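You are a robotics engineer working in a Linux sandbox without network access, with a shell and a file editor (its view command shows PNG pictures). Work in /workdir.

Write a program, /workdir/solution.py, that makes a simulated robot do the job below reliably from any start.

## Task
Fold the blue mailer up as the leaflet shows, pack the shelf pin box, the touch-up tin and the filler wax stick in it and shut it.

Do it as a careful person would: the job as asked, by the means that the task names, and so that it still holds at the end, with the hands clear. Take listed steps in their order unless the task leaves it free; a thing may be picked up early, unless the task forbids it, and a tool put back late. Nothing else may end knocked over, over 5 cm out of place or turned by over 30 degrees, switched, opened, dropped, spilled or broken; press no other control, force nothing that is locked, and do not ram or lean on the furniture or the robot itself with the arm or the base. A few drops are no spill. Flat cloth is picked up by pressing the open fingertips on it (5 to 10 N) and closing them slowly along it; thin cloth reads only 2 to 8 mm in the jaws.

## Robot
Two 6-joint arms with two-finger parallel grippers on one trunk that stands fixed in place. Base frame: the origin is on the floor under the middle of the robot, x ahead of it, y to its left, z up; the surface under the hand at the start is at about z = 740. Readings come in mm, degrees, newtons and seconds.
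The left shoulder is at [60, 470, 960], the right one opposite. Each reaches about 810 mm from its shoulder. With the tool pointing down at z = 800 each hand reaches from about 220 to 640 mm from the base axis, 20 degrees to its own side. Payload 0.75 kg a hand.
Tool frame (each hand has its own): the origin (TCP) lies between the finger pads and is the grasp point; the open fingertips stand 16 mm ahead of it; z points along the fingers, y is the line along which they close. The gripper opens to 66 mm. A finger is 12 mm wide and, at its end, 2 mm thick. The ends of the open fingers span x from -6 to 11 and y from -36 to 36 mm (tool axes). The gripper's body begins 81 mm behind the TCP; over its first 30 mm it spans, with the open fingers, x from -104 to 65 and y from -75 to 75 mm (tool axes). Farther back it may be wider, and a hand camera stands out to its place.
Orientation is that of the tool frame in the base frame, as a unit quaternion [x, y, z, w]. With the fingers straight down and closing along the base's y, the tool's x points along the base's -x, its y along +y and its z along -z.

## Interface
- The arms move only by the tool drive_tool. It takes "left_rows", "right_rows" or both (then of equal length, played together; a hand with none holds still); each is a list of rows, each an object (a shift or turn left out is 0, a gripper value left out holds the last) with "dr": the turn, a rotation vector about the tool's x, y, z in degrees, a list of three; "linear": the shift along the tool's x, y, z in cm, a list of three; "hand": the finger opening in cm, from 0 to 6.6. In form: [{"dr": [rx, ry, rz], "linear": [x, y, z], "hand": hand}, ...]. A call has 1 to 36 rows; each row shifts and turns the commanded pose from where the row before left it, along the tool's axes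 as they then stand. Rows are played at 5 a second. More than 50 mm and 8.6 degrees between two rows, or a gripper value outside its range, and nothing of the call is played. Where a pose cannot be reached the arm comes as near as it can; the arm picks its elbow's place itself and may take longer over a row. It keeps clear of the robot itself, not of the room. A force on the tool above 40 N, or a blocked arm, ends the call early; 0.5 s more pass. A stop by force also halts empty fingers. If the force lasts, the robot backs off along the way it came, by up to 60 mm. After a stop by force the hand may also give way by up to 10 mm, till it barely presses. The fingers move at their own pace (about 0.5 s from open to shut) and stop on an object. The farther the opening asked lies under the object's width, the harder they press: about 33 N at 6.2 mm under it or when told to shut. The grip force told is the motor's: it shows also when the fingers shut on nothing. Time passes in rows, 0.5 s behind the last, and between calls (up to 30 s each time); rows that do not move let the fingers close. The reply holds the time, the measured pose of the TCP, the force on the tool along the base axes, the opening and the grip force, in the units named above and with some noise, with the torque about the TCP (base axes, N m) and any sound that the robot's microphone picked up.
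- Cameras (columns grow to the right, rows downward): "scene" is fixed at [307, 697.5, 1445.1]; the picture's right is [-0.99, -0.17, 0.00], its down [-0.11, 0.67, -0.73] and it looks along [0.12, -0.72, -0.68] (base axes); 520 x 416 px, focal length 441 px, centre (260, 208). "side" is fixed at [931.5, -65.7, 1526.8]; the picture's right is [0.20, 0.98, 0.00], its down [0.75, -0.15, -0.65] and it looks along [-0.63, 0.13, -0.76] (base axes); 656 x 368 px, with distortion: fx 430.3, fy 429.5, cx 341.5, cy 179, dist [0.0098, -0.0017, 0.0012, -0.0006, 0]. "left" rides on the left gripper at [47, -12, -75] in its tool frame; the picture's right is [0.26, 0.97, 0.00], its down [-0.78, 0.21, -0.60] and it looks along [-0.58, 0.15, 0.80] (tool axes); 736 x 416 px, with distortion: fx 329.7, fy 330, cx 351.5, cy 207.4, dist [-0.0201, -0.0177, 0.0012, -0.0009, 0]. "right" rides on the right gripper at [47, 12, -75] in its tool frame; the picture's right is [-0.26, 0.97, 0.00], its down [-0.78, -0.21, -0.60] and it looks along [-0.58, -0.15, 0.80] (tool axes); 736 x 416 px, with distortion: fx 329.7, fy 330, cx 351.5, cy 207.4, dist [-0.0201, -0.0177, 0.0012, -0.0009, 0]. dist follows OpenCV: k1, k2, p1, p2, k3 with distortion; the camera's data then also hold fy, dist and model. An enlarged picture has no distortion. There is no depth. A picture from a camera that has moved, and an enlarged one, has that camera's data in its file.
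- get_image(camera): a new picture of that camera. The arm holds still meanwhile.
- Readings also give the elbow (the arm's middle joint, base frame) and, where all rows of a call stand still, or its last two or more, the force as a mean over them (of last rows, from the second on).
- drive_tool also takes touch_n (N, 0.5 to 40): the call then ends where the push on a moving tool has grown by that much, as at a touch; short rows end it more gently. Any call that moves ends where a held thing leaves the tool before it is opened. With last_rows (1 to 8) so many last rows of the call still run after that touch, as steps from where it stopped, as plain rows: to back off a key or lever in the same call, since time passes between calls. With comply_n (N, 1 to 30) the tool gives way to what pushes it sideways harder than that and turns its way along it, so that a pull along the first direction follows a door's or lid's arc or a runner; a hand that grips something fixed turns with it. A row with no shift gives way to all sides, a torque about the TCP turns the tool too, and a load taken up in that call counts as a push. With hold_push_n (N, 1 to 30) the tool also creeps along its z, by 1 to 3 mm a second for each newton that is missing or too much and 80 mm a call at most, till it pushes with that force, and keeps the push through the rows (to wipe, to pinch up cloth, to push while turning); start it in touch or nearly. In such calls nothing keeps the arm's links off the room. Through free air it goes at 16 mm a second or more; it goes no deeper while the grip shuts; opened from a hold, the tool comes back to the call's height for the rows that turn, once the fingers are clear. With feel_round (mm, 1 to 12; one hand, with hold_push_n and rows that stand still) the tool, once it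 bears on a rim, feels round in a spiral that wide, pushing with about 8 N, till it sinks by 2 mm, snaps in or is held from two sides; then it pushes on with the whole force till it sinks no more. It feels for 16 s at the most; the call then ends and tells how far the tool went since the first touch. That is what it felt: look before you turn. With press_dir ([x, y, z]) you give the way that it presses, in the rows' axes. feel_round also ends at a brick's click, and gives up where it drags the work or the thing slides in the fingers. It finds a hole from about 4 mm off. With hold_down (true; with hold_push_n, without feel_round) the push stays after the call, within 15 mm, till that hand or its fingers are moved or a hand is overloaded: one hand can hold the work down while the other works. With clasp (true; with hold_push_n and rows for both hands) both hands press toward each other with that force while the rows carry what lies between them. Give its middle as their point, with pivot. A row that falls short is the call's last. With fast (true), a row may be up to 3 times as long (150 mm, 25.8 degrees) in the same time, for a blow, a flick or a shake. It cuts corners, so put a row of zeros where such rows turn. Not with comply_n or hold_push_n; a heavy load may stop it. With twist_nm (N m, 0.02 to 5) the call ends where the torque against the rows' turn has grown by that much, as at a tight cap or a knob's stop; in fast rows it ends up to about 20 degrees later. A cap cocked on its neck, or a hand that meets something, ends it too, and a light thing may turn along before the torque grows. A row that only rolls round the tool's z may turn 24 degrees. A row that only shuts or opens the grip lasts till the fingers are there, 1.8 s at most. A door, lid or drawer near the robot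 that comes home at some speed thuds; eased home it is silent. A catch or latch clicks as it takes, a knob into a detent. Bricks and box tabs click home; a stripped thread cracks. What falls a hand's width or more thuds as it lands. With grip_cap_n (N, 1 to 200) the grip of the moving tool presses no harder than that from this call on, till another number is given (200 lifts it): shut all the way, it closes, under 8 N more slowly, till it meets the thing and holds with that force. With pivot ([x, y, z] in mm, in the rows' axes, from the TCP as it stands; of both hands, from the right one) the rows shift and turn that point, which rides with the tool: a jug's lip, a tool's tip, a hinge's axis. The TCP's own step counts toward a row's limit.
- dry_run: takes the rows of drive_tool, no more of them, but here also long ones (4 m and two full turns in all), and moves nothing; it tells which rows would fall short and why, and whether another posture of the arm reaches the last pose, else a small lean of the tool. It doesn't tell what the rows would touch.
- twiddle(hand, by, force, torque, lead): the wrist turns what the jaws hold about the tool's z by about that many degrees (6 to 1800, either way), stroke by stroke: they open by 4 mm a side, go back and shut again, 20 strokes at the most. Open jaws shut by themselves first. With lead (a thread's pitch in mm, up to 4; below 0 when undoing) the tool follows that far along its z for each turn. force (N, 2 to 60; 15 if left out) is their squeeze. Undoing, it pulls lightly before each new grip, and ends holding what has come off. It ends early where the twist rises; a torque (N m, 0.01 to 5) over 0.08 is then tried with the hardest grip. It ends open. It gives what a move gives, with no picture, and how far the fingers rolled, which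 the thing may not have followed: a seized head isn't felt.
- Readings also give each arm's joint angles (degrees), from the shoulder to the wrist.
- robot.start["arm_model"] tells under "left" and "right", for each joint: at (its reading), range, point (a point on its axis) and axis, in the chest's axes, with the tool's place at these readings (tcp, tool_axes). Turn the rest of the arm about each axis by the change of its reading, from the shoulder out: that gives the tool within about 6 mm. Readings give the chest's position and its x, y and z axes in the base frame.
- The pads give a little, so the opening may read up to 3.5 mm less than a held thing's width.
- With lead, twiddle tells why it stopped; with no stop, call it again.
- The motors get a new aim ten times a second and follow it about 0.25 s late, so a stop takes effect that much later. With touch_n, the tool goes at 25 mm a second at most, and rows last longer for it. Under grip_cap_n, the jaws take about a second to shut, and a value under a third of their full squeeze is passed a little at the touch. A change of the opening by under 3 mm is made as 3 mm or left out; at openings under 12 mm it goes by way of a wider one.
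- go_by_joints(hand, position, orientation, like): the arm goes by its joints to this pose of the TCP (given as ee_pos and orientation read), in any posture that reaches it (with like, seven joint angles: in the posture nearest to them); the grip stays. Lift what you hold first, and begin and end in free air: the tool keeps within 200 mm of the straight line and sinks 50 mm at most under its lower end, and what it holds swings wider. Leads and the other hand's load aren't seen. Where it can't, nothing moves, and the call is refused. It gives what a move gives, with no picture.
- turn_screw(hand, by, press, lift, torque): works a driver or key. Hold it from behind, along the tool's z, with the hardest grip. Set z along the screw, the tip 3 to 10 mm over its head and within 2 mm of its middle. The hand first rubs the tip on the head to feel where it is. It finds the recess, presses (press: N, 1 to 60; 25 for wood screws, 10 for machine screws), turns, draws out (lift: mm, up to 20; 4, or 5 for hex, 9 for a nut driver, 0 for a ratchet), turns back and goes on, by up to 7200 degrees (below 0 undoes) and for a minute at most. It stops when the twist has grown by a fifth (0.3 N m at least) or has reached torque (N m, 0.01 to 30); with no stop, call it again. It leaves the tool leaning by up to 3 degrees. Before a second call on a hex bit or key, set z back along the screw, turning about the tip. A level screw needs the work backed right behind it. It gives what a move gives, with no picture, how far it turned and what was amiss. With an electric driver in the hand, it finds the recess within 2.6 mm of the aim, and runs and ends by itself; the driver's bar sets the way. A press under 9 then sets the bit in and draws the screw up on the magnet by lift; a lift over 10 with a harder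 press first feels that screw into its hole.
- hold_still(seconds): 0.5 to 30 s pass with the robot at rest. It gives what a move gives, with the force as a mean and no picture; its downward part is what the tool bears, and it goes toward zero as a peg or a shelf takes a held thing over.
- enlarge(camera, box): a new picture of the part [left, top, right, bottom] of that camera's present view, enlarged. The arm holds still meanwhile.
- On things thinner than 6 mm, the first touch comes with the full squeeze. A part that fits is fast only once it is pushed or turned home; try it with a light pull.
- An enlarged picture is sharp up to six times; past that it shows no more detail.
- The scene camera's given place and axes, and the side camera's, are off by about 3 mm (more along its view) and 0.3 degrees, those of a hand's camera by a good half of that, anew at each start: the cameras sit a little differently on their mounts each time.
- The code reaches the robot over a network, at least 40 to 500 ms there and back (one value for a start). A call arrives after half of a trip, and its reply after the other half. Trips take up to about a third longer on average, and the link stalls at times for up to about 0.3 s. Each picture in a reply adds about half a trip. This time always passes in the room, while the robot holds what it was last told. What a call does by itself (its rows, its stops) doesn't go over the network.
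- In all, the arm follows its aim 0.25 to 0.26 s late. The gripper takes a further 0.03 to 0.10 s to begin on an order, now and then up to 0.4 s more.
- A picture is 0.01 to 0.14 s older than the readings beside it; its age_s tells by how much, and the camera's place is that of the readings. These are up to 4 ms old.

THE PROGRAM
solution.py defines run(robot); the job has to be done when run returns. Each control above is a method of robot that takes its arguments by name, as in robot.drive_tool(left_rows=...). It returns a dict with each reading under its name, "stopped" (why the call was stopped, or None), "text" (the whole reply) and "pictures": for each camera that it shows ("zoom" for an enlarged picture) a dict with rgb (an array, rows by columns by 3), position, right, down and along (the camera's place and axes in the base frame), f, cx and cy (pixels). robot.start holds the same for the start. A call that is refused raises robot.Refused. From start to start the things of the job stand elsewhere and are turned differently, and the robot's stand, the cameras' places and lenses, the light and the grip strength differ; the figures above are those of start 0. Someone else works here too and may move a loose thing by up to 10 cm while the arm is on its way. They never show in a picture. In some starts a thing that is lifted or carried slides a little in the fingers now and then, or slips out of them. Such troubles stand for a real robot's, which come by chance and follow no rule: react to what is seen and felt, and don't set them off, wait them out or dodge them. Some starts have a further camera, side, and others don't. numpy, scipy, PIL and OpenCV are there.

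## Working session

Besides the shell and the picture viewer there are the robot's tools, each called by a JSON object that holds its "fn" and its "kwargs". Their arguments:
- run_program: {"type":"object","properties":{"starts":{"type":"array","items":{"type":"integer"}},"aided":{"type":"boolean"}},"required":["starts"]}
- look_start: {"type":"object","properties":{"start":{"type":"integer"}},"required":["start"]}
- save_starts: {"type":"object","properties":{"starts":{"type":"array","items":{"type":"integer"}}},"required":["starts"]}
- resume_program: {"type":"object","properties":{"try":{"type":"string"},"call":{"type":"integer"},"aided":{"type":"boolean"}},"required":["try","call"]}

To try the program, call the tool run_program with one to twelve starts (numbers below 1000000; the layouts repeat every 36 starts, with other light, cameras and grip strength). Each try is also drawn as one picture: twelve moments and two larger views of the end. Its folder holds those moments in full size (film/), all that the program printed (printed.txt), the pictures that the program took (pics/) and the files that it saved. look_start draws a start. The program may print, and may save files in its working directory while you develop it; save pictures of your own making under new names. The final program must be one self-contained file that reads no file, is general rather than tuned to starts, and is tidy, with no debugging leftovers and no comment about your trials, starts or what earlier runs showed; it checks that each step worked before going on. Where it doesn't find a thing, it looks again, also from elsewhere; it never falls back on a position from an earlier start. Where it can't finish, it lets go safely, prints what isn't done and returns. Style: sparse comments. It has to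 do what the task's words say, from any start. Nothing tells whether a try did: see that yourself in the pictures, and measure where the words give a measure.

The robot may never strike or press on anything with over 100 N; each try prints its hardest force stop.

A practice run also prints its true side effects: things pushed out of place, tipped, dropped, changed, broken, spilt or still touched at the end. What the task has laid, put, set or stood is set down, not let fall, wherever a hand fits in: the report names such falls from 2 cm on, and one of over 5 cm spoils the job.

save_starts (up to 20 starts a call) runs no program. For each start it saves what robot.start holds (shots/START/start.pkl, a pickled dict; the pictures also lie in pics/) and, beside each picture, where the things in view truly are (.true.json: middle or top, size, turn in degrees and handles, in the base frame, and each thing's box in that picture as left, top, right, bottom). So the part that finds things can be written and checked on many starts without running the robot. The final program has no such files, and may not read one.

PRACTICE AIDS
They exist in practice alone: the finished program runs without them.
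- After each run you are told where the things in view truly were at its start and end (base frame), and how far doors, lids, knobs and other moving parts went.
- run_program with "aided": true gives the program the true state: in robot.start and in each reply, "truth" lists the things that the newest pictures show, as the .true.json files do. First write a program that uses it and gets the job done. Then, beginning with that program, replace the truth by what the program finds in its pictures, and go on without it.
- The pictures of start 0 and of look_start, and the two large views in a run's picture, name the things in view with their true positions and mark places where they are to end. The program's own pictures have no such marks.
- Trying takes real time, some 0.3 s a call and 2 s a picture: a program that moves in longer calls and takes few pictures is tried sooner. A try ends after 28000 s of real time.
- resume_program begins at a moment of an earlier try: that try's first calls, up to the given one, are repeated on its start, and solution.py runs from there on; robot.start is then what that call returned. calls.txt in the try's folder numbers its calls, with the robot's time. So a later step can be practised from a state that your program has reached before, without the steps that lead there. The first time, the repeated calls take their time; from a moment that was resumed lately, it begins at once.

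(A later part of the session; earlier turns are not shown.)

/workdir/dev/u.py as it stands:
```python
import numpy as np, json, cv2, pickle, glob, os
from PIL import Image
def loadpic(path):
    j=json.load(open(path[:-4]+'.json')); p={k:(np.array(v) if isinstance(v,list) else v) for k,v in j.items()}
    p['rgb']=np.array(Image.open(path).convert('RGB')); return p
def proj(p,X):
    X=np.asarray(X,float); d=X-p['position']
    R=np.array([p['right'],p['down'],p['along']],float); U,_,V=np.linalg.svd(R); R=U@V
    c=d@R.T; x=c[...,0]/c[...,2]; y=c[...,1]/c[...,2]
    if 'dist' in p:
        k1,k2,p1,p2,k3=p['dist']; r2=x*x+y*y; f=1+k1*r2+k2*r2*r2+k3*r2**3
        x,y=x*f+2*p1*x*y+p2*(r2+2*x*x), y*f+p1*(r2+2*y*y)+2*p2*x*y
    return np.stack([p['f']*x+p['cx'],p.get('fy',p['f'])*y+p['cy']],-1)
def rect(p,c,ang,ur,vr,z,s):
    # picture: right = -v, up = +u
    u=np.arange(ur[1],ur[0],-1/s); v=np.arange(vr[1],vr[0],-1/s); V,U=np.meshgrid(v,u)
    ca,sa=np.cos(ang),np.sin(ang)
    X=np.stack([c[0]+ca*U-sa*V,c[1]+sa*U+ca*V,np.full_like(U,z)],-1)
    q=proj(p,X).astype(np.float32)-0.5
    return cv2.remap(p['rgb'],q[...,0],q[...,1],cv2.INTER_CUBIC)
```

```bash
cd /workdir
cat > dev/lib.py <<'E'
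import numpy as np, pickle, os, time
from PIL import Image
from scipy.spatial.transform import Rotation as Ro, Slerp
np.set_printoptions(precision=1,suppress=True,linewidth=200)
A=lambda *a: np.array(a,float)
def unit(v): v=np.asarray(v,float); return v/np.linalg.norm(v)
def rot(ax,deg): return Ro.from_rotvec(unit(ax)*np.radians(deg)).as_matrix()
def T(R,p): M=np.eye(4); M[:3,:3]=R; M[:3,3]=p; return M
inv=np.linalg.inv
def ori(az,tilt,roll=0):
    # leans the down-pointing tool so that it points toward azimuth az; roll 0: closing axis level, big camera on top
    return rot([0,0,1],az)@rot([0,1,0],-tilt)@np.diag([-1.,1,-1])@rot([0,0,1],roll)
def tip(R,p,off=(0,0,16)): return T(R,np.asarray(p,float)-R@np.asarray(off,float))
class Bot:
    def __init__(s,robot,state=None):
        s.r=robot; s.last=robot.start; s.n=0; s.log=[]; s.k=0
        s.truth={}
        if state:
            d=pickle.load(open(state,'rb')); s.cmd=d['cmd']; s.n=d['n']; s.truth=d['truth']; s.extra=d['extra']
            if 'left_ee_pos' not in s.last: s.last=d['last']
        else:
            s.cmd={h:s.meas(h) for h in ('left','right')}; s.extra={}
        s.note(robot.start)
    def note(s,r):
        for t in r.get('truth',[]) or []: s.truth[t['name'].replace('blue mailer ','')]=t
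    def save(s,name):
        pickle.dump(dict(cmd=s.cmd,n=s.n,truth=s.truth,extra=s.extra,last={k:v for k,v in s.last.items() if k!='pictures'}),open(name+'.st','wb')); print('STATE',name,'call',s.n)
    def call(s,f,**kw):
        r=getattr(s.r,f)(**kw); s.n+=1; s.note(r)
        if 'left_ee_pos' in r: s.last=r
        s.log.append((s.n,f,kw,{k:v for k,v in r.items() if k!='pictures'},{h:s.cmd[h].copy() for h in s.cmd}))
        return r
    def dump(s): pickle.dump(s.log,open('log.pkl','wb'))
    def meas(s,h): return T(Ro.from_quat(s.last[h+'_orientation']).as_matrix(),s.last[h+'_ee_pos'])
    def jump(s,h,P,**kw):
        r=s.call('go_by_joints',hand=h,position=P[:3,3].tolist(),orientation=Ro.from_matrix(P[:3,:3]).as_quat().tolist(),**kw); s.cmd[h]=P.copy(); return r
    def go(s,left=None,right=None,step=30,ang=7,gl=None,gr=None,**kw):
        W={h:([w] if isinstance(w,np.ndarray) else list(w)) for h,w in (('left',left),('right',right)) if w is not None}
        G={'left':gl,'right':gr}
        for h in G:
            if G[h] is not None and h not in W: W[h]=[s.cmd[h]]
        n=max(len(w) for w in W.values())
        for h in W: W[h]=[s.cmd[h]]+W[h]+[W[h][-1]]*(n-len(W[h]))
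        P={h:[s.cmd[h]] for h in W}
        for i in range(n):
            m=1
            for h in W:
                D=inv(W[h][i])@W[h][i+1]
                m=max(m,int(np.ceil(max(np.linalg.norm(D[:3,3])/step,np.degrees(Ro.from_matrix(D[:3,:3]).magnitude())/ang)-1e-6)))
            for h in W:
                a,b=W[h][i],W[h][i+1]; rv=Ro.from_matrix(a[:3,:3].T@b[:3,:3]).as_rotvec()
                for t in np.arange(1,m+1)/m: P[h].append(T(a[:3,:3]@Ro.from_rotvec(rv*t).as_matrix(),a[:3,3]*(1-t)+b[:3,3]*t))
        N=len(P[h])-1
        for i0 in range(0,N,36):
            a={}
            for h in W:
                rows=[]
                for i in range(i0,min(N,i0+36)):
                    D=inv(P[h][i])@P[h][i+1]
                    row={'linear':(D[:3,3]/10).tolist(),'dr':np.degrees(Ro.from_matrix(D[:3,:3]).as_rotvec()).tolist()}
                    if G[h] is not None: row['hand']=G[h]/10
                    rows.append(row)
                a[h+'_rows']=rows; s.cmd[h]=P[h][i+1]
            r=s.call('drive_tool',**a,**kw)
            ex={k:v for k,v in r.items() if not any(x in k for x in ('ee_pos','orientation','force','torque','finger_gap','joint','elbow','chest','pictures','truth','text','stopped')) and k!='t'}
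            if ex: print('  NOTE',ex)
            if r['stopped']:
                print('  STOPPED',r['stopped']); break
        return r
    def show(s,tag,hs=('left','right')):
        o=f'{s.n} {tag}'
        for h in hs:
            m=s.meas(h); c=s.cmd[h]
            o+=f" | {h[0]} tip{m[:3,3]+16*m[:3,2]} e{m[:3,3]-c[:3,3]} r{np.degrees(Ro.from_matrix(m[:3,:3]@c[:3,:3].T).as_rotvec())} F{np.array(s.last[h+'_wrist_force'])} g{s.last[h+'_finger_gap']}"
        print(o)
    def angles(s):
        N=['front wall','back wall','lid','tuck flap']+[a+' '+b for b in('front ear','back ear','outer wall','wall top','inner wall','lid wing') for a in('left','right')]
        m=s.truth.get('blue mailer',{})
        print('   ',m.get('centre'),m.get('yaw'),m.get('tilt'),' '.join(f"{''.join(w[0] for w in n.split())}={s.truth[n]['now']:.0f}" for n in N if n in s.truth and abs(s.truth[n]['now'])>0.5))
    def pic(s,cam,box=None,name=None):
        r=s.call('enlarge',camera=cam,box=box) if box is not None else s.call('get_image',camera=cam)
        p=r['pictures']['zoom' if box is not None else cam]
        s.k+=1; Image.fromarray(p['rgb']).save(f'p{s.k:02d}_{name or cam}.png'); return p
E
cat > dev/sheet.py <<'E'
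import sys,glob,os
from PIL import Image, ImageDraw
run=sorted(glob.glob('/workdir/runs/%s*'%sys.argv[1]))[-1]; pat=sys.argv[2] if len(sys.argv)>2 else 'p*.png'; cols=int(sys.argv[3]) if len(sys.argv)>3 else 3; w=int(sys.argv[4]) if len(sys.argv)>4 else 520
fs=sorted(f for p in pat.split(',') for f in glob.glob(run+'/'+p)); ims=[Image.open(f).convert('RGB') for f in fs]
h=max(int(i.height*w/i.width) for i in ims)
W=Image.new('RGB',(cols*w,h*((len(ims)+cols-1)//cols)))
for k,(f,i) in enumerate(zip(fs,ims)):
    i=i.resize((w,int(i.height*w/i.width)),Image.LANCZOS); ImageDraw.Draw(i).text((3,2),os.path.basename(f)[:-4],fill=(255,255,0)); W.paste(i,((k%cols)*w,(k//cols)*h))
W.save('/tmp/a.png'); print(run,len(ims),W.size)
E
cat > solution.py <<'E'
import sys; sys.path.insert(0,'/workdir/dev')
from lib import *
from u import proj
def run(robot):
    b=Bot(robot); sp=robot.start['pictures']['side']
    def zoom(c,r=130,name=None):
        q=proj(sp,c); k=r*sp['f']/np.linalg.norm(c-sp['position'])
        return b.pic('side',[int(q[0]-k*1.6),int(q[1]-k*.9),int(q[0]+k*1.6),int(q[1]+k*.9)],name)
    b.go(right=T(ori(0,0),[250,-330,1000]))
    c=A(400,60,1000); d=unit(sp['position']-c); print(sp['position'],d)
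    z=unit(np.cross(d,[0,0,1])); z=z if z[1]<0 else -z
    up=np.cross(d,z)
    if up[2]<0: up=-up
    R0=np.stack([-up,np.cross(z,-up),z],1)
    for g in (66,0):
      for roll in (0,90,-90):
        R=R0@rot([0,0,1],roll)
        try: b.jump('left',tip(R,c,(0,0,-50)))
        except Exception as e: print(e); continue
        b.go(gl=g); b.show('roll',['left']); zoom(c,100,f'g{g}_r{roll}')
      b.pic('left')
    b.dump()
E
```

```text
(no output)
```

{"fn": "run_program", "kwargs": {"starts": [24], "aided": true}}

```text
start 24: the program ran to its end; ended at 25 s after 21 calls; force stops 0; side effects: none; picture: runs/005_start24/film.png
truly, at the start (base frame, mm): blue mailer middle [339.0, 17.0, 741.0], turned -87.0 degrees; shelf pin box middle [440.0, 306.0, 749.0], turned -62.0 degrees; blue mailer inside top [343.0, 17.0, 743.0], turned -87.0 degrees; touch-up tin middle [442.0, 410.0, 749.0], turned -102.0 degrees; filler wax stick middle [638.0, -150.0, 748.0], turned -15.0 degrees; blue mailer right front ear middle [262.0, -101.0, 741.0], turned to -0.0 degrees (shut 90.0, open 0.0); blue mailer front wall middle [255.0, 13.0, 741.0], turned to 0.0 degrees (shut 90.0, open 0.0); blue mailer right outer wall middle [346.0, -107.0, 741.0], turned to -0.0 degrees (shut 90.0, open 0.0); blue mailer right wall top middle [348.0, -141.0, 741.0], turned to 0.0 degrees (shut 90.0, open 0.0); blue mailer right inner wall middle [349.0, -174.0, 741.0], turned to 0.0 degrees (shut 90.0, open 0.0); blue mailer right back ear middle [428.0, -92.0, 741.0], turned to 0.0 degrees (shut 90.0, open 0.0); blue mailer back wall middle [424.0, 22.0, 741.0], turned to -0.0 degrees (shut 90.0, open 0.0); blue mailer left inner wall middle [329.0, 208.0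, 741.0], turned to 0.0 degrees (shut 90.0, open 0.0); blue mailer left front ear middle [250.0, 126.0, 741.0], turned to -0.0 degrees (shut 90.0, open 0.0); blue mailer left wall top middle [331.0, 175.0, 741.0], turned to 0.0 degrees (shut 90.0, open 0.0); blue mailer left outer wall middle [332.0, 141.0, 741.0], turned to -0.0 degrees (shut 90.0, open 0.0)
truly, at the end (base frame, mm): blue mailer middle [339.0, 17.0, 741.0], turned -87.0 degrees; shelf pin box middle [440.0, 306.0, 749.0], turned -62.0 degrees; blue mailer inside top [343.0, 17.0, 743.0], turned -87.0 degrees; touch-up tin middle [442.0, 410.0, 749.0], turned -102.0 degrees; filler wax stick middle [638.0, -150.0, 748.0], turned -15.0 degrees; blue mailer back wall middle [424.0, 22.0, 741.0], turned to -0.0 degrees (shut 90.0, open 0.0); blue mailer lid middle [506.0, 26.0, 741.0], turned to -0.0 degrees (shut 90.0, open 0.0); blue mailer left back ear middle [416.0, 135.0, 741.0], turned to 0.0 degrees (shut 90.0, open 0.0); blue mailer left lid wing middle [501.0, 130.0, 741.0], turned to 0.0 degrees (shut 90.0, open 0.0); blue mailer right back ear middle [428.0, -92.0, 741.0], turned to 0.0 degrees (shut 90.0, open 0.0); blue mailer right lid wing middle [512.0, -78.0, 741.0], turned to 0.0 degrees (shut 90.0, open 0.0); blue mailer tuck flap middle [585.0, 30.0, 741.0], turned to -0.0 degrees (shut 90.0, open 0.0); blue mailer left outer wall middle [332.0, 141.0, 741.0], turned to -0.0 degrees (shut 90.0, open 0.0); blue mailer left wall top middle [331.0, 175.0, 741.0], turned to 0.0 degrees (shut 90.0, open 0.0); blue mailer right outer wall middle [346.0, -107.0, 741.0], turned to -0.0 degrees (shut 90.0, open 0.0); blue mailer right inner wall middle [349.0, -174.0, 741.0], turned to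 0.0 degrees (shut 90.0, open 0.0)
truly, parts that move: blue mailer right front ear turns from 90 (shut) to 0 (open) degrees: -0 at the start, -0 to -0 on the way, -0 at the end; blue mailer front wall turns from 90 (shut) to 0 (open) degrees: 0 at the start, 0 to 0 on the way, 0 at the end; blue mailer right outer wall turns from 90 (shut) to 0 (open) degrees: -0 at the start, -0 to -0 on the way, -0 at the end; blue mailer right wall top turns from 90 (shut) to 0 (open) degrees: 0 at the start, 0 to 0 on the way, 0 at the end; blue mailer right inner wall turns from 90 (shut) to 0 (open) degrees: 0 at the start, 0 to 0 on the way, 0 at the end; blue mailer right back ear turns from 90 (shut) to 0 (open) degrees: 0 at the start, 0 to 0 on the way, 0 at the end; blue mailer back wall turns from 90 (shut) to 0 (open) degrees: -0 at the start, -0 to -0 on the way, -0 at the end; blue mailer left inner wall turns from 90 (shut) to 0 (open) degrees: 0 at the start, 0 to 0 on the way, 0 at the end
[ 103.1 -890.6 1529.3] [-0.3 -0.8  0.5]
3 roll | l tip[463.9  40.6 996.7] e[ 1.   0.3 -3.2] r[-0.   0.5 -0.3] F[ 0.3 -0.3  3.2] g66.0
6 roll | l tip[463.6  41.3 994.6] e[ 0.6  0.9 -5.2] r[0.4 0.6 0.2] F[-0.8  3.   1.4] g66.0
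9 roll | l tip[463.4  41.4 994.1] e[ 0.4  1.  -5.7] r[0.7 0.5 0.2] F[-0.2  1.5  3. ] g66.0
13 roll | l tip[463.1  40.7 993.6] e[ 0.1  0.4 -6.2] r[0.3 0.6 0. ] F[-0.1 -1.1  1.3] g0.0
16 roll | l tip[463.   41.6 992.3] e[-0.   1.2 -7.4] r[0.6 0.8 0.3] F[-0.3  1.2  1.4] g0.0
19 roll | l tip[462.8  41.1 992.2] e[-0.2  0.7 -7.6] r[0.9 0.6 0.1] F[-1.6  1.4  1.3] g0.0
```

```bash
cd /workdir; python3 dev/sheet.py 005 'p*.png' 3 600
```

```text
/workdir/runs/005_start24 8 (1800, 1023)
```

View /tmp/a.png

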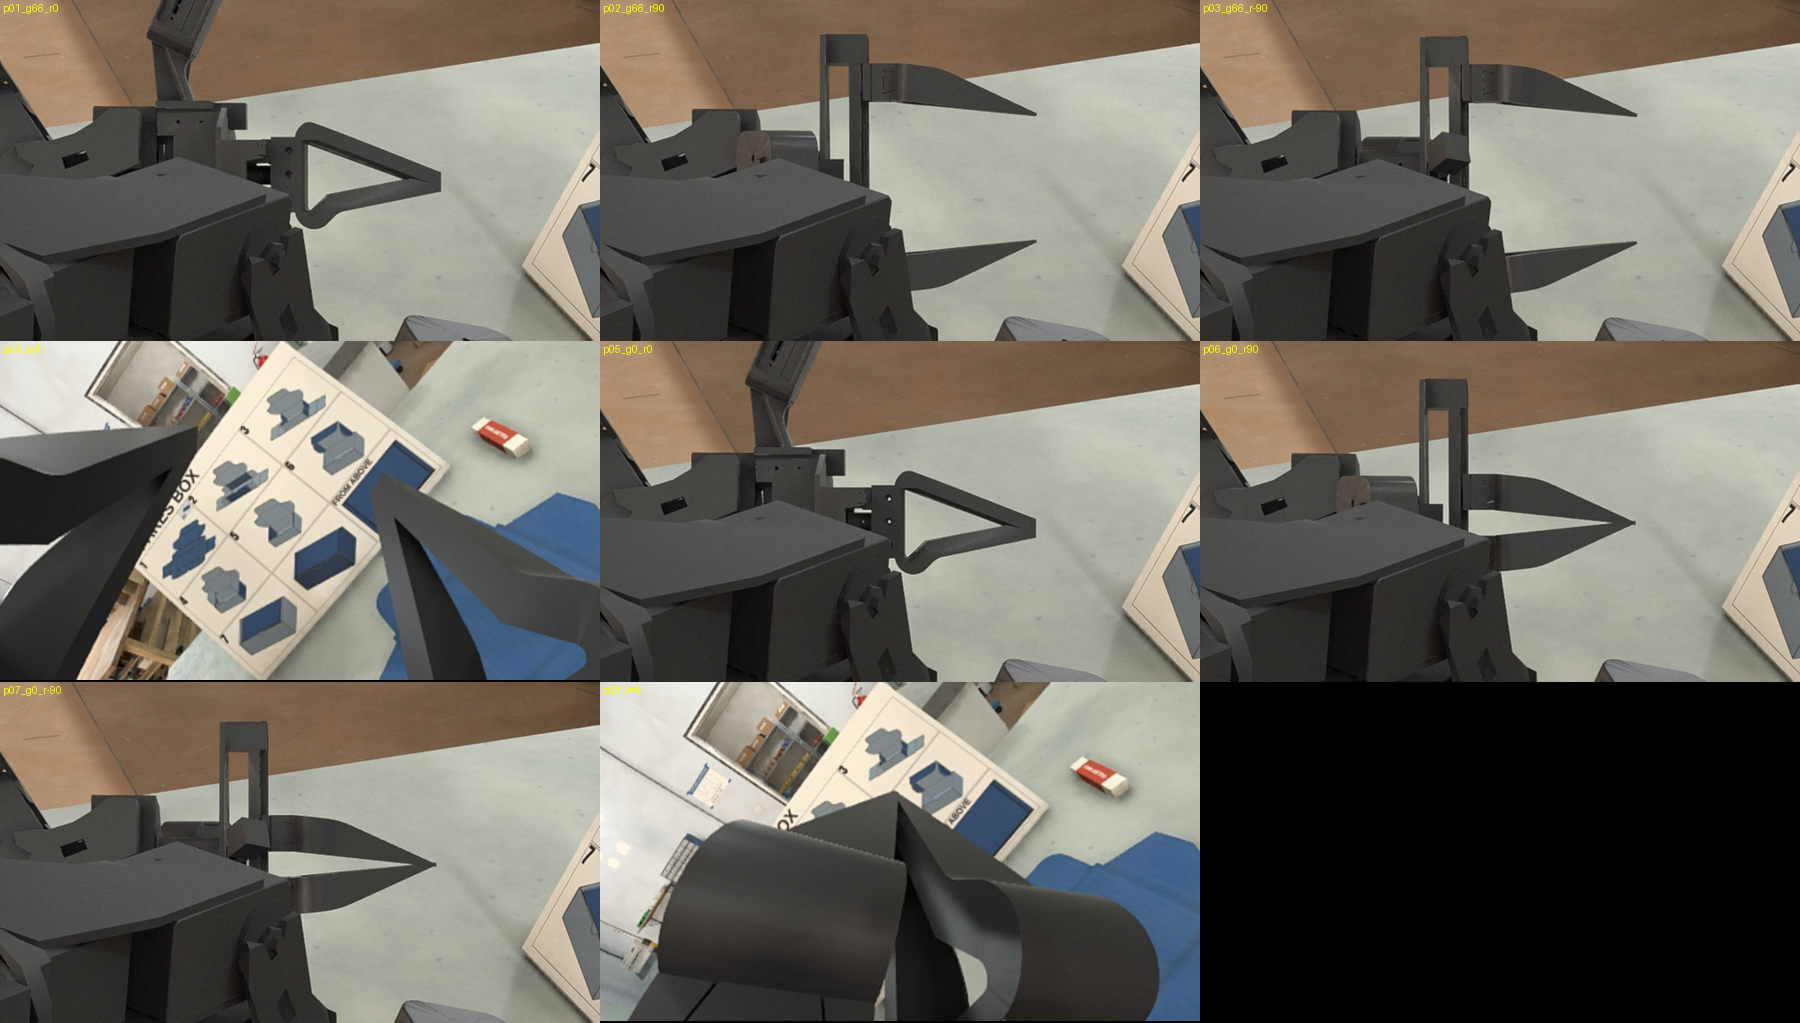

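```bash
cd /workdir
cat >> dev/lib.py <<'E'
def frame(b):
    m=b.truth['blue mailer']; return T(rot([0,0,1],m['yaw']+90),[m['centre'][0],m['centre'][1],740])
def zoomer(b,cam='side'):
    from u import proj
    sp=b.extra.setdefault(cam,{k:v for k,v in b.r.start['pictures'].get(cam,{}).items() if k!='rgb'})
    def zoom(c,r=130,name=None):
        c=np.asarray(c,float)[:3]; q=proj(sp,c); k=r*sp['f']/np.linalg.norm(c-sp['position']); a=1.75 if cam=='side' else 1.25
        return b.pic(cam,[int(q[0]-k*a),int(q[1]-k),int(q[0]+k*a),int(q[1]+k)],name)
    return zoom
E
cat > solution.py <<'E'
import sys; sys.path.insert(0,'/workdir/dev')
from lib import *
def run(robot):
    b=Bot(robot); zoom=zoomer(b); M=frame(b)
    Rh=ori(90,30,0)
    b.go(right=M@tip(Rh,[0,-30,80]),left=M@tip(ori(-90,50,90),[0,240,80],(0,34,16)))
    b.show('above'); print(b.cmd['left'])
    b.go(right=M@tip(Rh,[0,-30,-5]),step=10); b.show('hold',['right'])
    R=ori(-90,50,90); off=(0,34,16) if R[2,1]<0 else (0,-34,16)
    L=lambda v,w: M@tip(R,[0,v,w],off)
    def sh(t):
        m=inv(M)@b.meas('left'); print(t,'tip',(m@np.r_[off,1])[:3],'F',b.last['left_wrist_force'],b.last['right_wrist_force']); b.angles()
    b.go(left=L(240,40))
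    for w in (10,5,0,-4,-8): b.go(left=L(240,w),step=10); sh(w)
    zoom(M@[0,170,20,1],100); b.pic('left')
    for v in (230,222,216,210,204,198): b.go(left=L(v,-6),step=5); sh(v)
    zoom(M@[0,170,20,1],100); b.pic('left')
    for w in (0,6,12,20): b.go(left=L(198,w),step=5); sh(w)
    zoom(M@[0,170,20,1],100); b.pic('left')
    b.save('a')
    b.dump()
E
```

```text
(no output)
```

{"fn": "run_program", "kwargs": {"starts": [0], "aided": true}}

```text
start 0: the program ran to its end; ended at 31 s after 24 calls; force stops 0; side effects: sp box is still touched; picture: runs/006_start0/film.png
truly, at the start (base frame, mm): blue mailer middle [366.0, 38.0, 741.0], turned -100.0 degrees; shelf pin box middle [477.0, 264.0, 749.0], turned -55.0 degrees; blue mailer inside top [370.0, 38.0, 743.0], turned -100.0 degrees; touch-up tin middle [483.0, 355.0, 749.0], turned -128.0 degrees; filler wax stick middle [510.0, -233.0, 748.0], turned 2.0 degrees; blue mailer left inner wall middle [400.0, 226.0, 741.0], turned to 0.0 degrees (shut 90.0, open 0.0); blue mailer left wall top middle [394.0, 194.0, 741.0], turned to 0.0 degrees (shut 90.0, open 0.0); blue mailer right front ear middle [264.0, -59.0, 741.0], turned to -0.0 degrees (shut 90.0, open 0.0); blue mailer left front ear middle [304.0, 165.0, 741.0], turned to -0.0 degrees (shut 90.0, open 0.0); blue mailer left outer wall middle [388.0, 160.0, 741.0], turned to -0.0 degrees (shut 90.0, open 0.0); blue mailer right outer wall middle [344.0, -84.0, 741.0], turned to -0.0 degrees (shut 90.0, open 0.0); blue mailer right wall top middle [338.0, -117.0, 741.0], turned to 0.0 degrees (shut 90.0, open 0.0); blue mailer right inner wall middle [332.0, -150.0, 741.0], turned to 0.0 degrees (shut 90.0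, open 0.0); blue mailer front wall middle [283.0, 53.0, 741.0], turned to 0.0 degrees (shut 90.0, open 0.0); blue mailer left back ear middle [468.0, 135.0, 741.0], turned to 0.0 degrees (shut 90.0, open 0.0); blue mailer right back ear middle [427.0, -88.0, 741.0], turned to 0.0 degrees (shut 90.0, open 0.0)
truly, at the end (base frame, mm): blue mailer middle [364.0, 18.0, 741.0], turned -102.0 degrees; shelf pin box middle [477.0, 264.0, 749.0], turned -55.0 degrees; blue mailer inside top [368.0, 17.0, 743.0], turned -102.0 degrees; touch-up tin middle [483.0, 355.0, 749.0], turned -128.0 degrees; filler wax stick middle [510.0, -233.0, 748.0], turned 2.0 degrees; blue mailer left inner wall middle [405.0, 205.0, 742.0], turned to -0.0 degrees (shut 90.0, open 0.0); blue mailer left wall top middle [398.0, 173.0, 742.0], turned to -0.0 degrees (shut 90.0, open 0.0); blue mailer back wall middle [447.0, 0.0, 741.0], turned to -0.0 degrees (shut 90.0, open 0.0); blue mailer front wall middle [282.0, 36.0, 742.0], turned to 0.0 degrees (shut 90.0, open 0.0); blue mailer left outer wall middle [391.0, 140.0, 742.0], turned to 0.0 degrees (shut 90.0, open 0.0); blue mailer right outer wall middle [338.0, -103.0, 742.0], turned to 0.1 degrees (shut 90.0, open 0.0); blue mailer left front ear middle [307.0, 147.0, 742.0], turned to 0.0 degrees (shut 90.0, open 0.0); blue mailer right back ear middle [421.0, -110.0, 742.0], turned to 0.0 degrees (shut 90.0, open 0.0); blue mailer right front ear middle [259.0, -75.0, 742.0], turned to 0.0 degrees (shut 90.0, open 0.0); blue mailer left back ear middle [470.0, 112.0, 742.0], turned to 0.0 degrees (shut 90.0, open 0.0); blue mailer right wall top middle [331.0, -136.0, 742.0], turned to -0.0 degrees (shut 90.0, open 0.0)
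truly, parts that move: blue mailer left inner wall turns from 90 (shut) to 0 (open) degrees: 0 at the start, 0 to 0.3 on the way, -0 at the end; blue mailer left wall top turns from 90 (shut) to 0 (open) degrees: 0 at the start, 0 to 0.4 on the way, -0 at the end; blue mailer right front ear turns from 90 (shut) to 0 (open) degrees: -0 at the start, -0 to -0 on the way, 0 at the end; blue mailer left front ear turns from 90 (shut) to 0 (open) degrees: -0 at the start, -0 to -0 on the way, 0 at the end; blue mailer left outer wall turns from 90 (shut) to 0 (open) degrees: -0 at the start, -0 to 0.3 on the way, 0 at the end; blue mailer right outer wall turns from 90 (shut) to 0 (open) degrees: -0 at the start, -0 to 0.1 on the way, 0.1 at the end; blue mailer right wall top turns from 90 (shut) to 0 (open) degrees: 0 at the start, 0 to 0 on the way, -0 at the end; blue mailer right inner wall turns from 90 (shut) to 0 (open) degrees: 0 at the start, 0 to 0 on the way, -0 at the end
1 above | l tip[413.1 292.7 799.2] e[ 1.6 -3.1  5.2] r[-0.7 -1.2 -1.1] F[1.8 0.1 2.3] g66.0 | r tip[358.2   6.6 824. ] e[-2.6 -1.8  4. ] r[-0.2  0.2 -0.1] F[-4.8 -6.6  1.6] g66.0
[[  1.   -0.1  -0.1 413.6]
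 [ -0.2  -0.6  -0.8 307.9]
 [ -0.    0.8  -0.6 804.2]
 [  0.    0.    0.    1. ]]
2 hold | r tip[361.6  11.7 747.2] e[ 0.8  3.  12. ] r[ 0.8 -0.1 -0.1] F[-2.6 -5.4 10.3] g66.0
10 tip [ -0.7 239.   13.8] F [-4.9, 1.8, 2.7] [-2.5, -4.2, 10.1]
    [367.0, 40.0, 741.0] -100.0 0 
5 tip [ -0.9 238.7   8.9] F [-4.7, 1.8, 3.6] [-3.6, -3.6, 8.5]
    [367.0, 40.0, 741.0] -100.0 0 
0 tip [ -0.1 238.7   3.9] F [-5.4, 1.6, 3.6] [-2.9, -3.1, 9.6]
    [367.0, 40.0, 741.0] -100.0 0 
-4 tip [ -1.1 238.5   0.2] F [-3.3, 0.8, 3.2] [-3.9, -4.1, 8.6]
    [367.0, 40.0, 741.0] -100.0 0 
-8 tip [ -0.7 238.8  -0.4] F [-9.5, 6.5, 13.9] [-3.4, -5.1, 8.1]
    [367.0, 40.0, 741.0] -100.0 0 
230 tip [  0.9 237.6  -0.3] F [-6.1, 14.5, 16.6] [-3.1, -4.0, 8.2]
    [367.0, 41.0, 741.0] -101.0 0 
222 tip [  4.2 230.3  -0.2] F [-3.8, 11.6, 10.8] [-2.1, -4.8, 9.2]
    [367.0, 41.0, 741.0] -101.0 0 
216 tip [  6.  224.6  -0.2] F [-1.0, 10.9, 10.7] [-3.2, -6.5, 11.7]
    [368.0, 38.0, 741.0] -102.0 0 
210 tip [  6.6 220.8  -0.1] F [0.6, 11.9, 10.5] [-3.0, -6.4, 12.1]
    [368.0, 34.0, 741.0] -102.0 0 
204 tip [  7.6 215.9  -0.2] F [0.0, 13.2, 8.6] [-2.7, -9.4, 14.1]
    [367.0, 29.0, 741.0] -102.0 0 
198 tip [  8.4 209.5   0.1] F [0.0, 11.5, 7.2] [-2.8, -9.0, 13.8]
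    [365.0, 23.0, 741.0] -102.0 0 
0 tip [  6.9 204.5   0.1] F [3.2, 5.7, 4.0] [-2.6, -5.7, 8.7]
    [364.0, 18.0, 741.0] -102.0 0 
6 tip [  4.3 204.4   0.6] F [6.0, 5.4, -1.3] [-2.3, -6.1, 10.2]
    [364.0, 18.0, 741.0] -102.0 0 
12 tip [ -0.4 200.4   4. ] F [4.6, -0.6, -4.4] [-1.7, -4.4, 9.9]
    [364.0, 18.0, 741.0] -102.0 0 
20 tip [ -1.1 198.1  12.8] F [4.9, -1.4, -5.1] [-1.7, -4.0, 10.4]
    [364.0, 18.0, 741.0] -102.0 0 
STATE a call 24
```

```bash
cd /workdir; python3 dev/sheet.py 006 'p*.png' 2 640
```

```text
/workdir/runs/006_start0 6 (1280, 1089)
```

View /tmp/a.png

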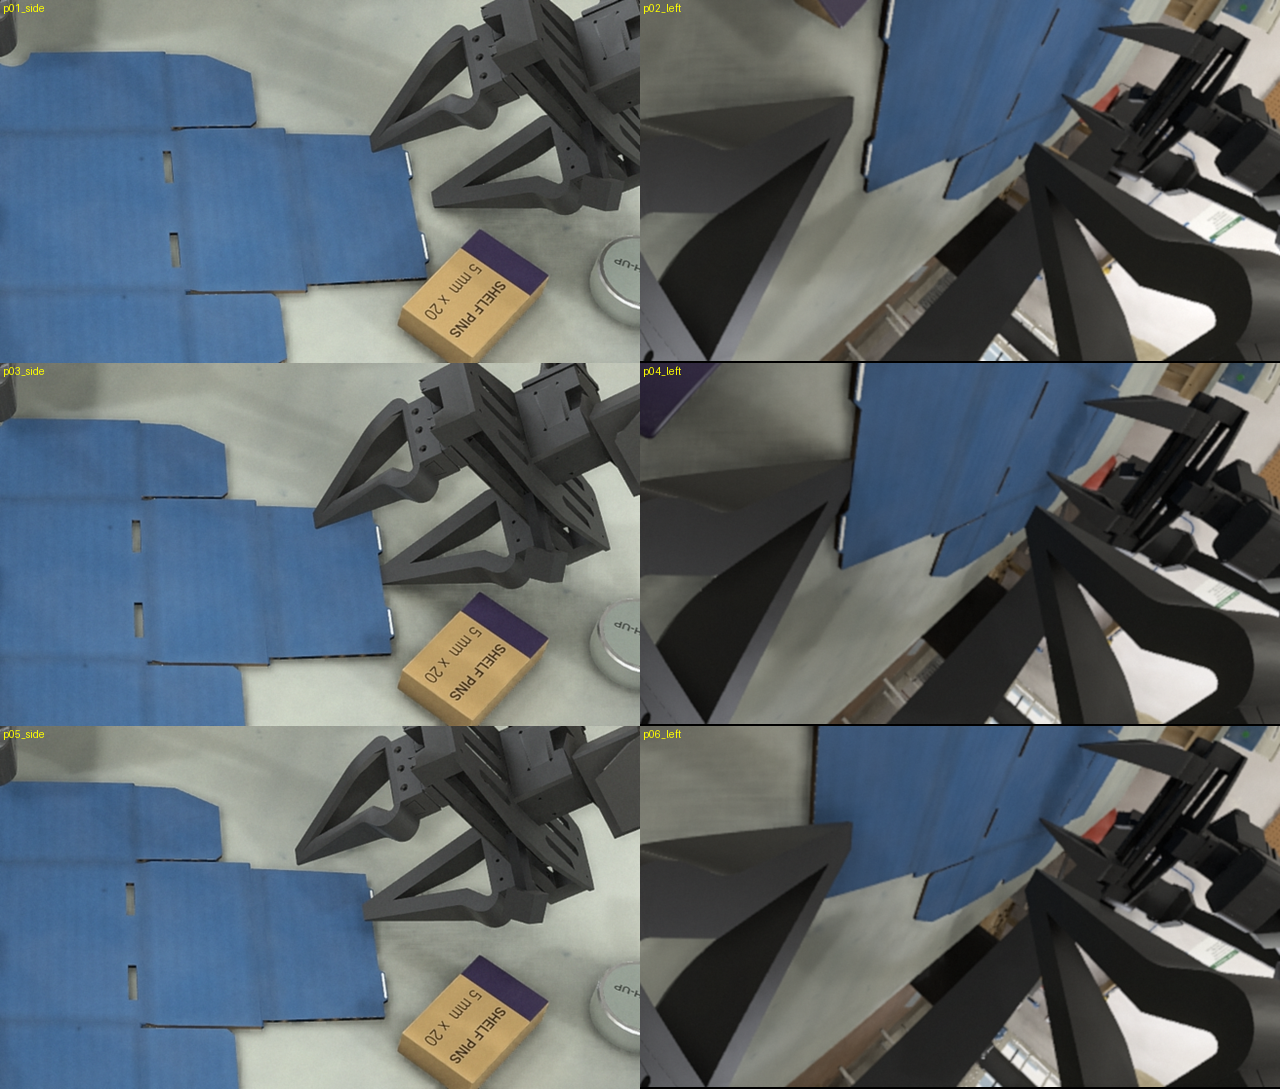

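```bash
cd /workdir; python3 - <<'E'
import pickle
for i in range(36):
    s=pickle.load(open(f'shots/{i}/start.pkl','rb')); p=s['pictures']
    print(i,[int(x) for x in p['side']['position']],int(p['side']['f']),end=' | ')
E
cat > solution.py <<'E'
import sys; sys.path.insert(0,'/workdir/dev')
from lib import *
def run(robot):
    b=Bot(robot); zoom=zoomer(b,'scene'); M=frame(b)
    Rh=ori(90,35,0)
    R=ori(-90,50,90); off=(0,34,16) if R[2,1]<0 else (0,-34,16)
    L=lambda v,w: M@tip(R,[0,v,w],off)
    def sh(t):
        m=inv(M)@b.meas('left'); print(t,'tip',(m@np.r_[off,1])[:3],'F',b.last['left_wrist_force'],b.last['right_wrist_force'],end=''); b.angles()
    b.go(right=M@tip(Rh,[0,20,80]),left=L(240,80))
    b.go(right=M@tip(Rh,[0,20,-16]),step=10); b.show('hold',['right'])
    b.go(left=[L(240,20),L(240,-5)],step=10); sh('down')
    for v,w in ((222,-5),(214,-4),(208,-3),(206,2),(205,7),(204,12),(202,18),(198,26),(190,36),(180,46)): b.go(left=L(v,w),step=5); sh((v,w))
    zoom(M@[0,170,20,1],100); b.pic('left')
    b.go(left=[L(230,46)],step=10); sh('off')
    zoom(M@[0,170,20,1],100); b.pic('left')
    b.dump()
E
```

```text
0 [931, -65, 1526] 430 | 1 [-176, -495, 1716] 513 | 2 [957, 125, 1575] 434 | 3 [1096, 246, 1413] 457 | 4 [368, 858, 1351] 489 | 5 [956, -121, 1533] 423 | 6 [78, -410, 1599] 496 | 7 [112, -959, 1492] 513 | 8 [78, -916, 1629] 513 | 9 [80, 709, 1461] 478 | 10 [778, -339, 1492] 365 | 11 [-182, 1387, 1678] 513 | 12 [160, 685, 1523] 489 | 13 [997, 257, 1492] 389 | 14 [307, -568, 1385] 419 | 15 [784, -281, 1638] 382 | 16 [261, 711, 1548] 405 | 17 [83, 1483, 1812] 513 | 18 [-316, -669, 2100] 513 | 19 [1068, -28, 1355] 509 | 20 [993, 498, 1409] 375 | 21 [815, 658, 1476] 441 | 22 [-48, 1406, 1666] 513 | 23 [710, -617, 1395] 428 | 24 [103, -890, 1529] 513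 | 25 [1013, 172, 1491] 445 | 26 [20, 1428, 1712] 513 | 27 [1074, -81, 1429] 465 | 28 [1141, 504, 1790] 513 | 29 [-444, 1532, 2265] 513 | 30 [52, 1821, 2098] 513 | 31 [-183, -565, 1707] 513 | 32 [960, 176, 1525] 416 | 33 [244, -642, 1430] 433 | 34 [735, 792, 1383] 433 | 35 [803, -378, 1545] 513 | 
```

{"fn": "run_program", "kwargs": {"starts": [6], "aided": true}}

```text
start 6: the program ran to its end; ended at 27 s after 18 calls; force stops 0; side effects: sp box is still touched; picture: runs/007_start6/film.png
truly, at the start (base frame, mm): blue mailer middle [336.0, 65.0, 741.0], turned -99.0 degrees; shelf pin box middle [313.0, 374.0, 749.0], turned -55.0 degrees; blue mailer inside top [340.0, 64.0, 743.0], turned -99.0 degrees; touch-up tin middle [561.0, 285.0, 749.0], turned -98.0 degrees; filler wax stick middle [417.0, -232.0, 748.0], turned 9.0 degrees; blue mailer right wall top middle [311.0, -91.0, 741.0], turned to 0.0 degrees (shut 90.0, open 0.0); blue mailer right outer wall middle [316.0, -58.0, 741.0], turned to -0.0 degrees (shut 90.0, open 0.0); blue mailer right inner wall middle [305.0, -124.0, 741.0], turned to 0.0 degrees (shut 90.0, open 0.0); blue mailer right back ear middle [400.0, -61.0, 741.0], turned to 0.0 degrees (shut 90.0, open 0.0); blue mailer right front ear middle [236.0, -34.0, 741.0], turned to -0.0 degrees (shut 90.0, open 0.0); blue mailer right lid wing middle [485.0, -66.0, 741.0], turned to 0.0 degrees (shut 90.0, open 0.0); blue mailer left inner wall middle [368.0, 253.0, 741.0], turned to 0.0 degrees (shut 90.0, open 0.0); blue mailer back wall middle [420.0, 51.0, 741.0], turned to -0.0 degrees (shut 90.0, open 0.0); blue mailer left wall top middle [362.0, 220.0, 741.0], turned to 0.0 degrees (shut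 90.0, open 0.0); blue mailer front wall middle [253.0, 78.0, 741.0], turned to 0.0 degrees (shut 90.0, open 0.0); blue mailer left outer wall middle [357.0, 187.0, 741.0], turned to -0.0 degrees (shut 90.0, open 0.0)
truly, at the end (base frame, mm): blue mailer middle [336.0, 57.0, 741.0], turned -104.0 degrees; shelf pin box middle [313.0, 374.0, 749.0], turned -55.0 degrees; blue mailer inside top [340.0, 56.0, 743.0], turned -104.0 degrees; touch-up tin middle [561.0, 285.0, 749.0], turned -98.0 degrees; filler wax stick middle [417.0, -232.0, 748.0], turned 9.0 degrees; blue mailer left inner wall middle [383.0, 240.0, 753.0], turned to 22.6 degrees (shut 90.0, open 0.0); blue mailer front wall middle [255.0, 77.0, 742.0], turned to 0.0 degrees (shut 90.0, open 0.0); blue mailer left outer wall middle [367.0, 177.0, 741.0], turned to 0.0 degrees (shut 90.0, open 0.0); blue mailer back wall middle [418.0, 36.0, 742.0], turned to 0.0 degrees (shut 90.0, open 0.0); blue mailer left wall top middle [375.0, 210.0, 742.0], turned to 0.4 degrees (shut 90.0, open 0.0); blue mailer left front ear middle [284.0, 187.0, 742.0], turned to 0.0 degrees (shut 90.0, open 0.0); blue mailer left back ear middle [445.0, 146.0, 742.0], turned to 0.0 degrees (shut 90.0, open 0.0); blue mailer right outer wall middle [306.0, -64.0, 742.0], turned to 0.0 degrees (shut 90.0, open 0.0); blue mailer right front ear middle [228.0, -33.0, 742.0], turned to 0.0 degrees (shut 90.0, open 0.0); blue mailer right back ear middle [389.0, -74.0, 742.0], turned to 0.0 degrees (shut 90.0, open 0.0); blue mailer lid middle [499.0, 15.0, 742.0], turned to -0.0 degrees (shut 90.0, open 0.0)
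truly, parts that move: blue mailer right wall top turns from 90 (shut) to 0 (open) degrees: 0 at the start, 0 to 0 on the way, -0 at the end; blue mailer right outer wall turns from 90 (shut) to 0 (open) degrees: -0 at the start, -0 to 0.1 on the way, 0 at the end; blue mailer right inner wall turns from 90 (shut) to 0 (open) degrees: 0 at the start, 0 to 0 on the way, 0 at the end; blue mailer right back ear turns from 90 (shut) to 0 (open) degrees: 0 at the start, 0 to 0 on the way, 0 at the end; blue mailer right front ear turns from 90 (shut) to 0 (open) degrees: -0 at the start, -0 to -0 on the way, 0 at the end; blue mailer right lid wing turns from 90 (shut) to 0 (open) degrees: 0 at the start, 0 to 0 on the way, 0 at the end; blue mailer left inner wall turns from 90 (shut) to 0 (open) degrees: 0 at the start, 0 to 50.5 on the way, 22.6 at the end; blue mailer back wall turns from 90 (shut) to 0 (open) degrees: -0 at the start, -0 to -0 on the way, 0 at the end
2 hold | r tip[343.   93.6 751.9] e[ 3.7  8.4 27.6] r[ 2.  -0.6 -0.3] F[-5.4 -9.9 18. ] g66.0
down tip [ -0.5 238.6  -0.7] F [-5.0, 2.0, 4.6] [-4.1, -8.9, 18.3]    [341.0, 75.0, 741.0] -100.0 0 
(222, -5) tip [  5.7 231.9  -0.6] F [0.4, 15.3, 11.7] [-4.6, -10.4, 17.1]    [341.0, 74.0, 741.0] -100.0 0 
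(214, -4) tip [  7.4 226.3  -0.3] F [2.2, 14.6, 9.2] [-3.7, -11.1, 19.3]    [340.0, 68.0, 742.0] -102.0 0 
(208, -3) tip [  7.8 220.8  -0.3] F [2.6, 13.8, 5.5] [-3.7, -10.0, 17.0]    [339.0, 63.0, 741.0] -103.0 0 
(206, 2) tip [  7.3 220.6  -0.2] F [6.7, 15.3, 1.3] [-5.3, -12.7, 19.2]    [338.0, 63.0, 741.0] -103.0 0 
(205, 7) tip [  5.4 220.7  -0.2] F [7.8, 15.8, -5.0] [-4.9, -12.6, 18.9]    [338.0, 63.0, 741.0] -103.0 0 
(204, 12) tip [  5.8 219.2   4.7] F [6.4, 14.6, -5.0] [-4.7, -11.6, 18.4]    [338.0, 62.0, 741.0] -103.0 0 lwt=2 liw=2
(202, 18) tip [  7.  217.6  11.3] F [7.2, 14.4, -3.8] [-4.1, -11.6, 19.6]    [338.0, 61.0, 741.0] -103.0 0 lwt=4 liw=5
(198, 26) tip [  7.9 212.2  20.6] F [7.0, 14.2, -1.4] [-4.0, -10.5, 18.5]    [337.0, 58.0, 741.0] -104.0 0 lwt=8 liw=10
(190, 36) tip [  8.4 204.6  32.9] F [5.6, 15.9, 4.1] [-2.5, -10.3, 18.2]    [336.0, 57.0, 741.0] -104.0 0 lwt=12 liw=18
(180, 46) tip [  7.8 190.8  47.5] F [2.7, 11.9, 10.2] [-3.4, -8.9, 17.5]    [336.0, 56.0, 741.0] -104.0 0 lwt=3 liw=48
off tip [  3.7 229.   48.1] F [1.7, -1.7, -0.4] [-2.5, -10.0, 17.7]    [336.0, 57.0, 741.0] -104.0 0 liw=23
```

```bash
cd /workdir
python3 dev/sheet.py 007 'p*.png' 2 600
```

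```text
/workdir/runs/007_start6 4 (1200, 960)
```

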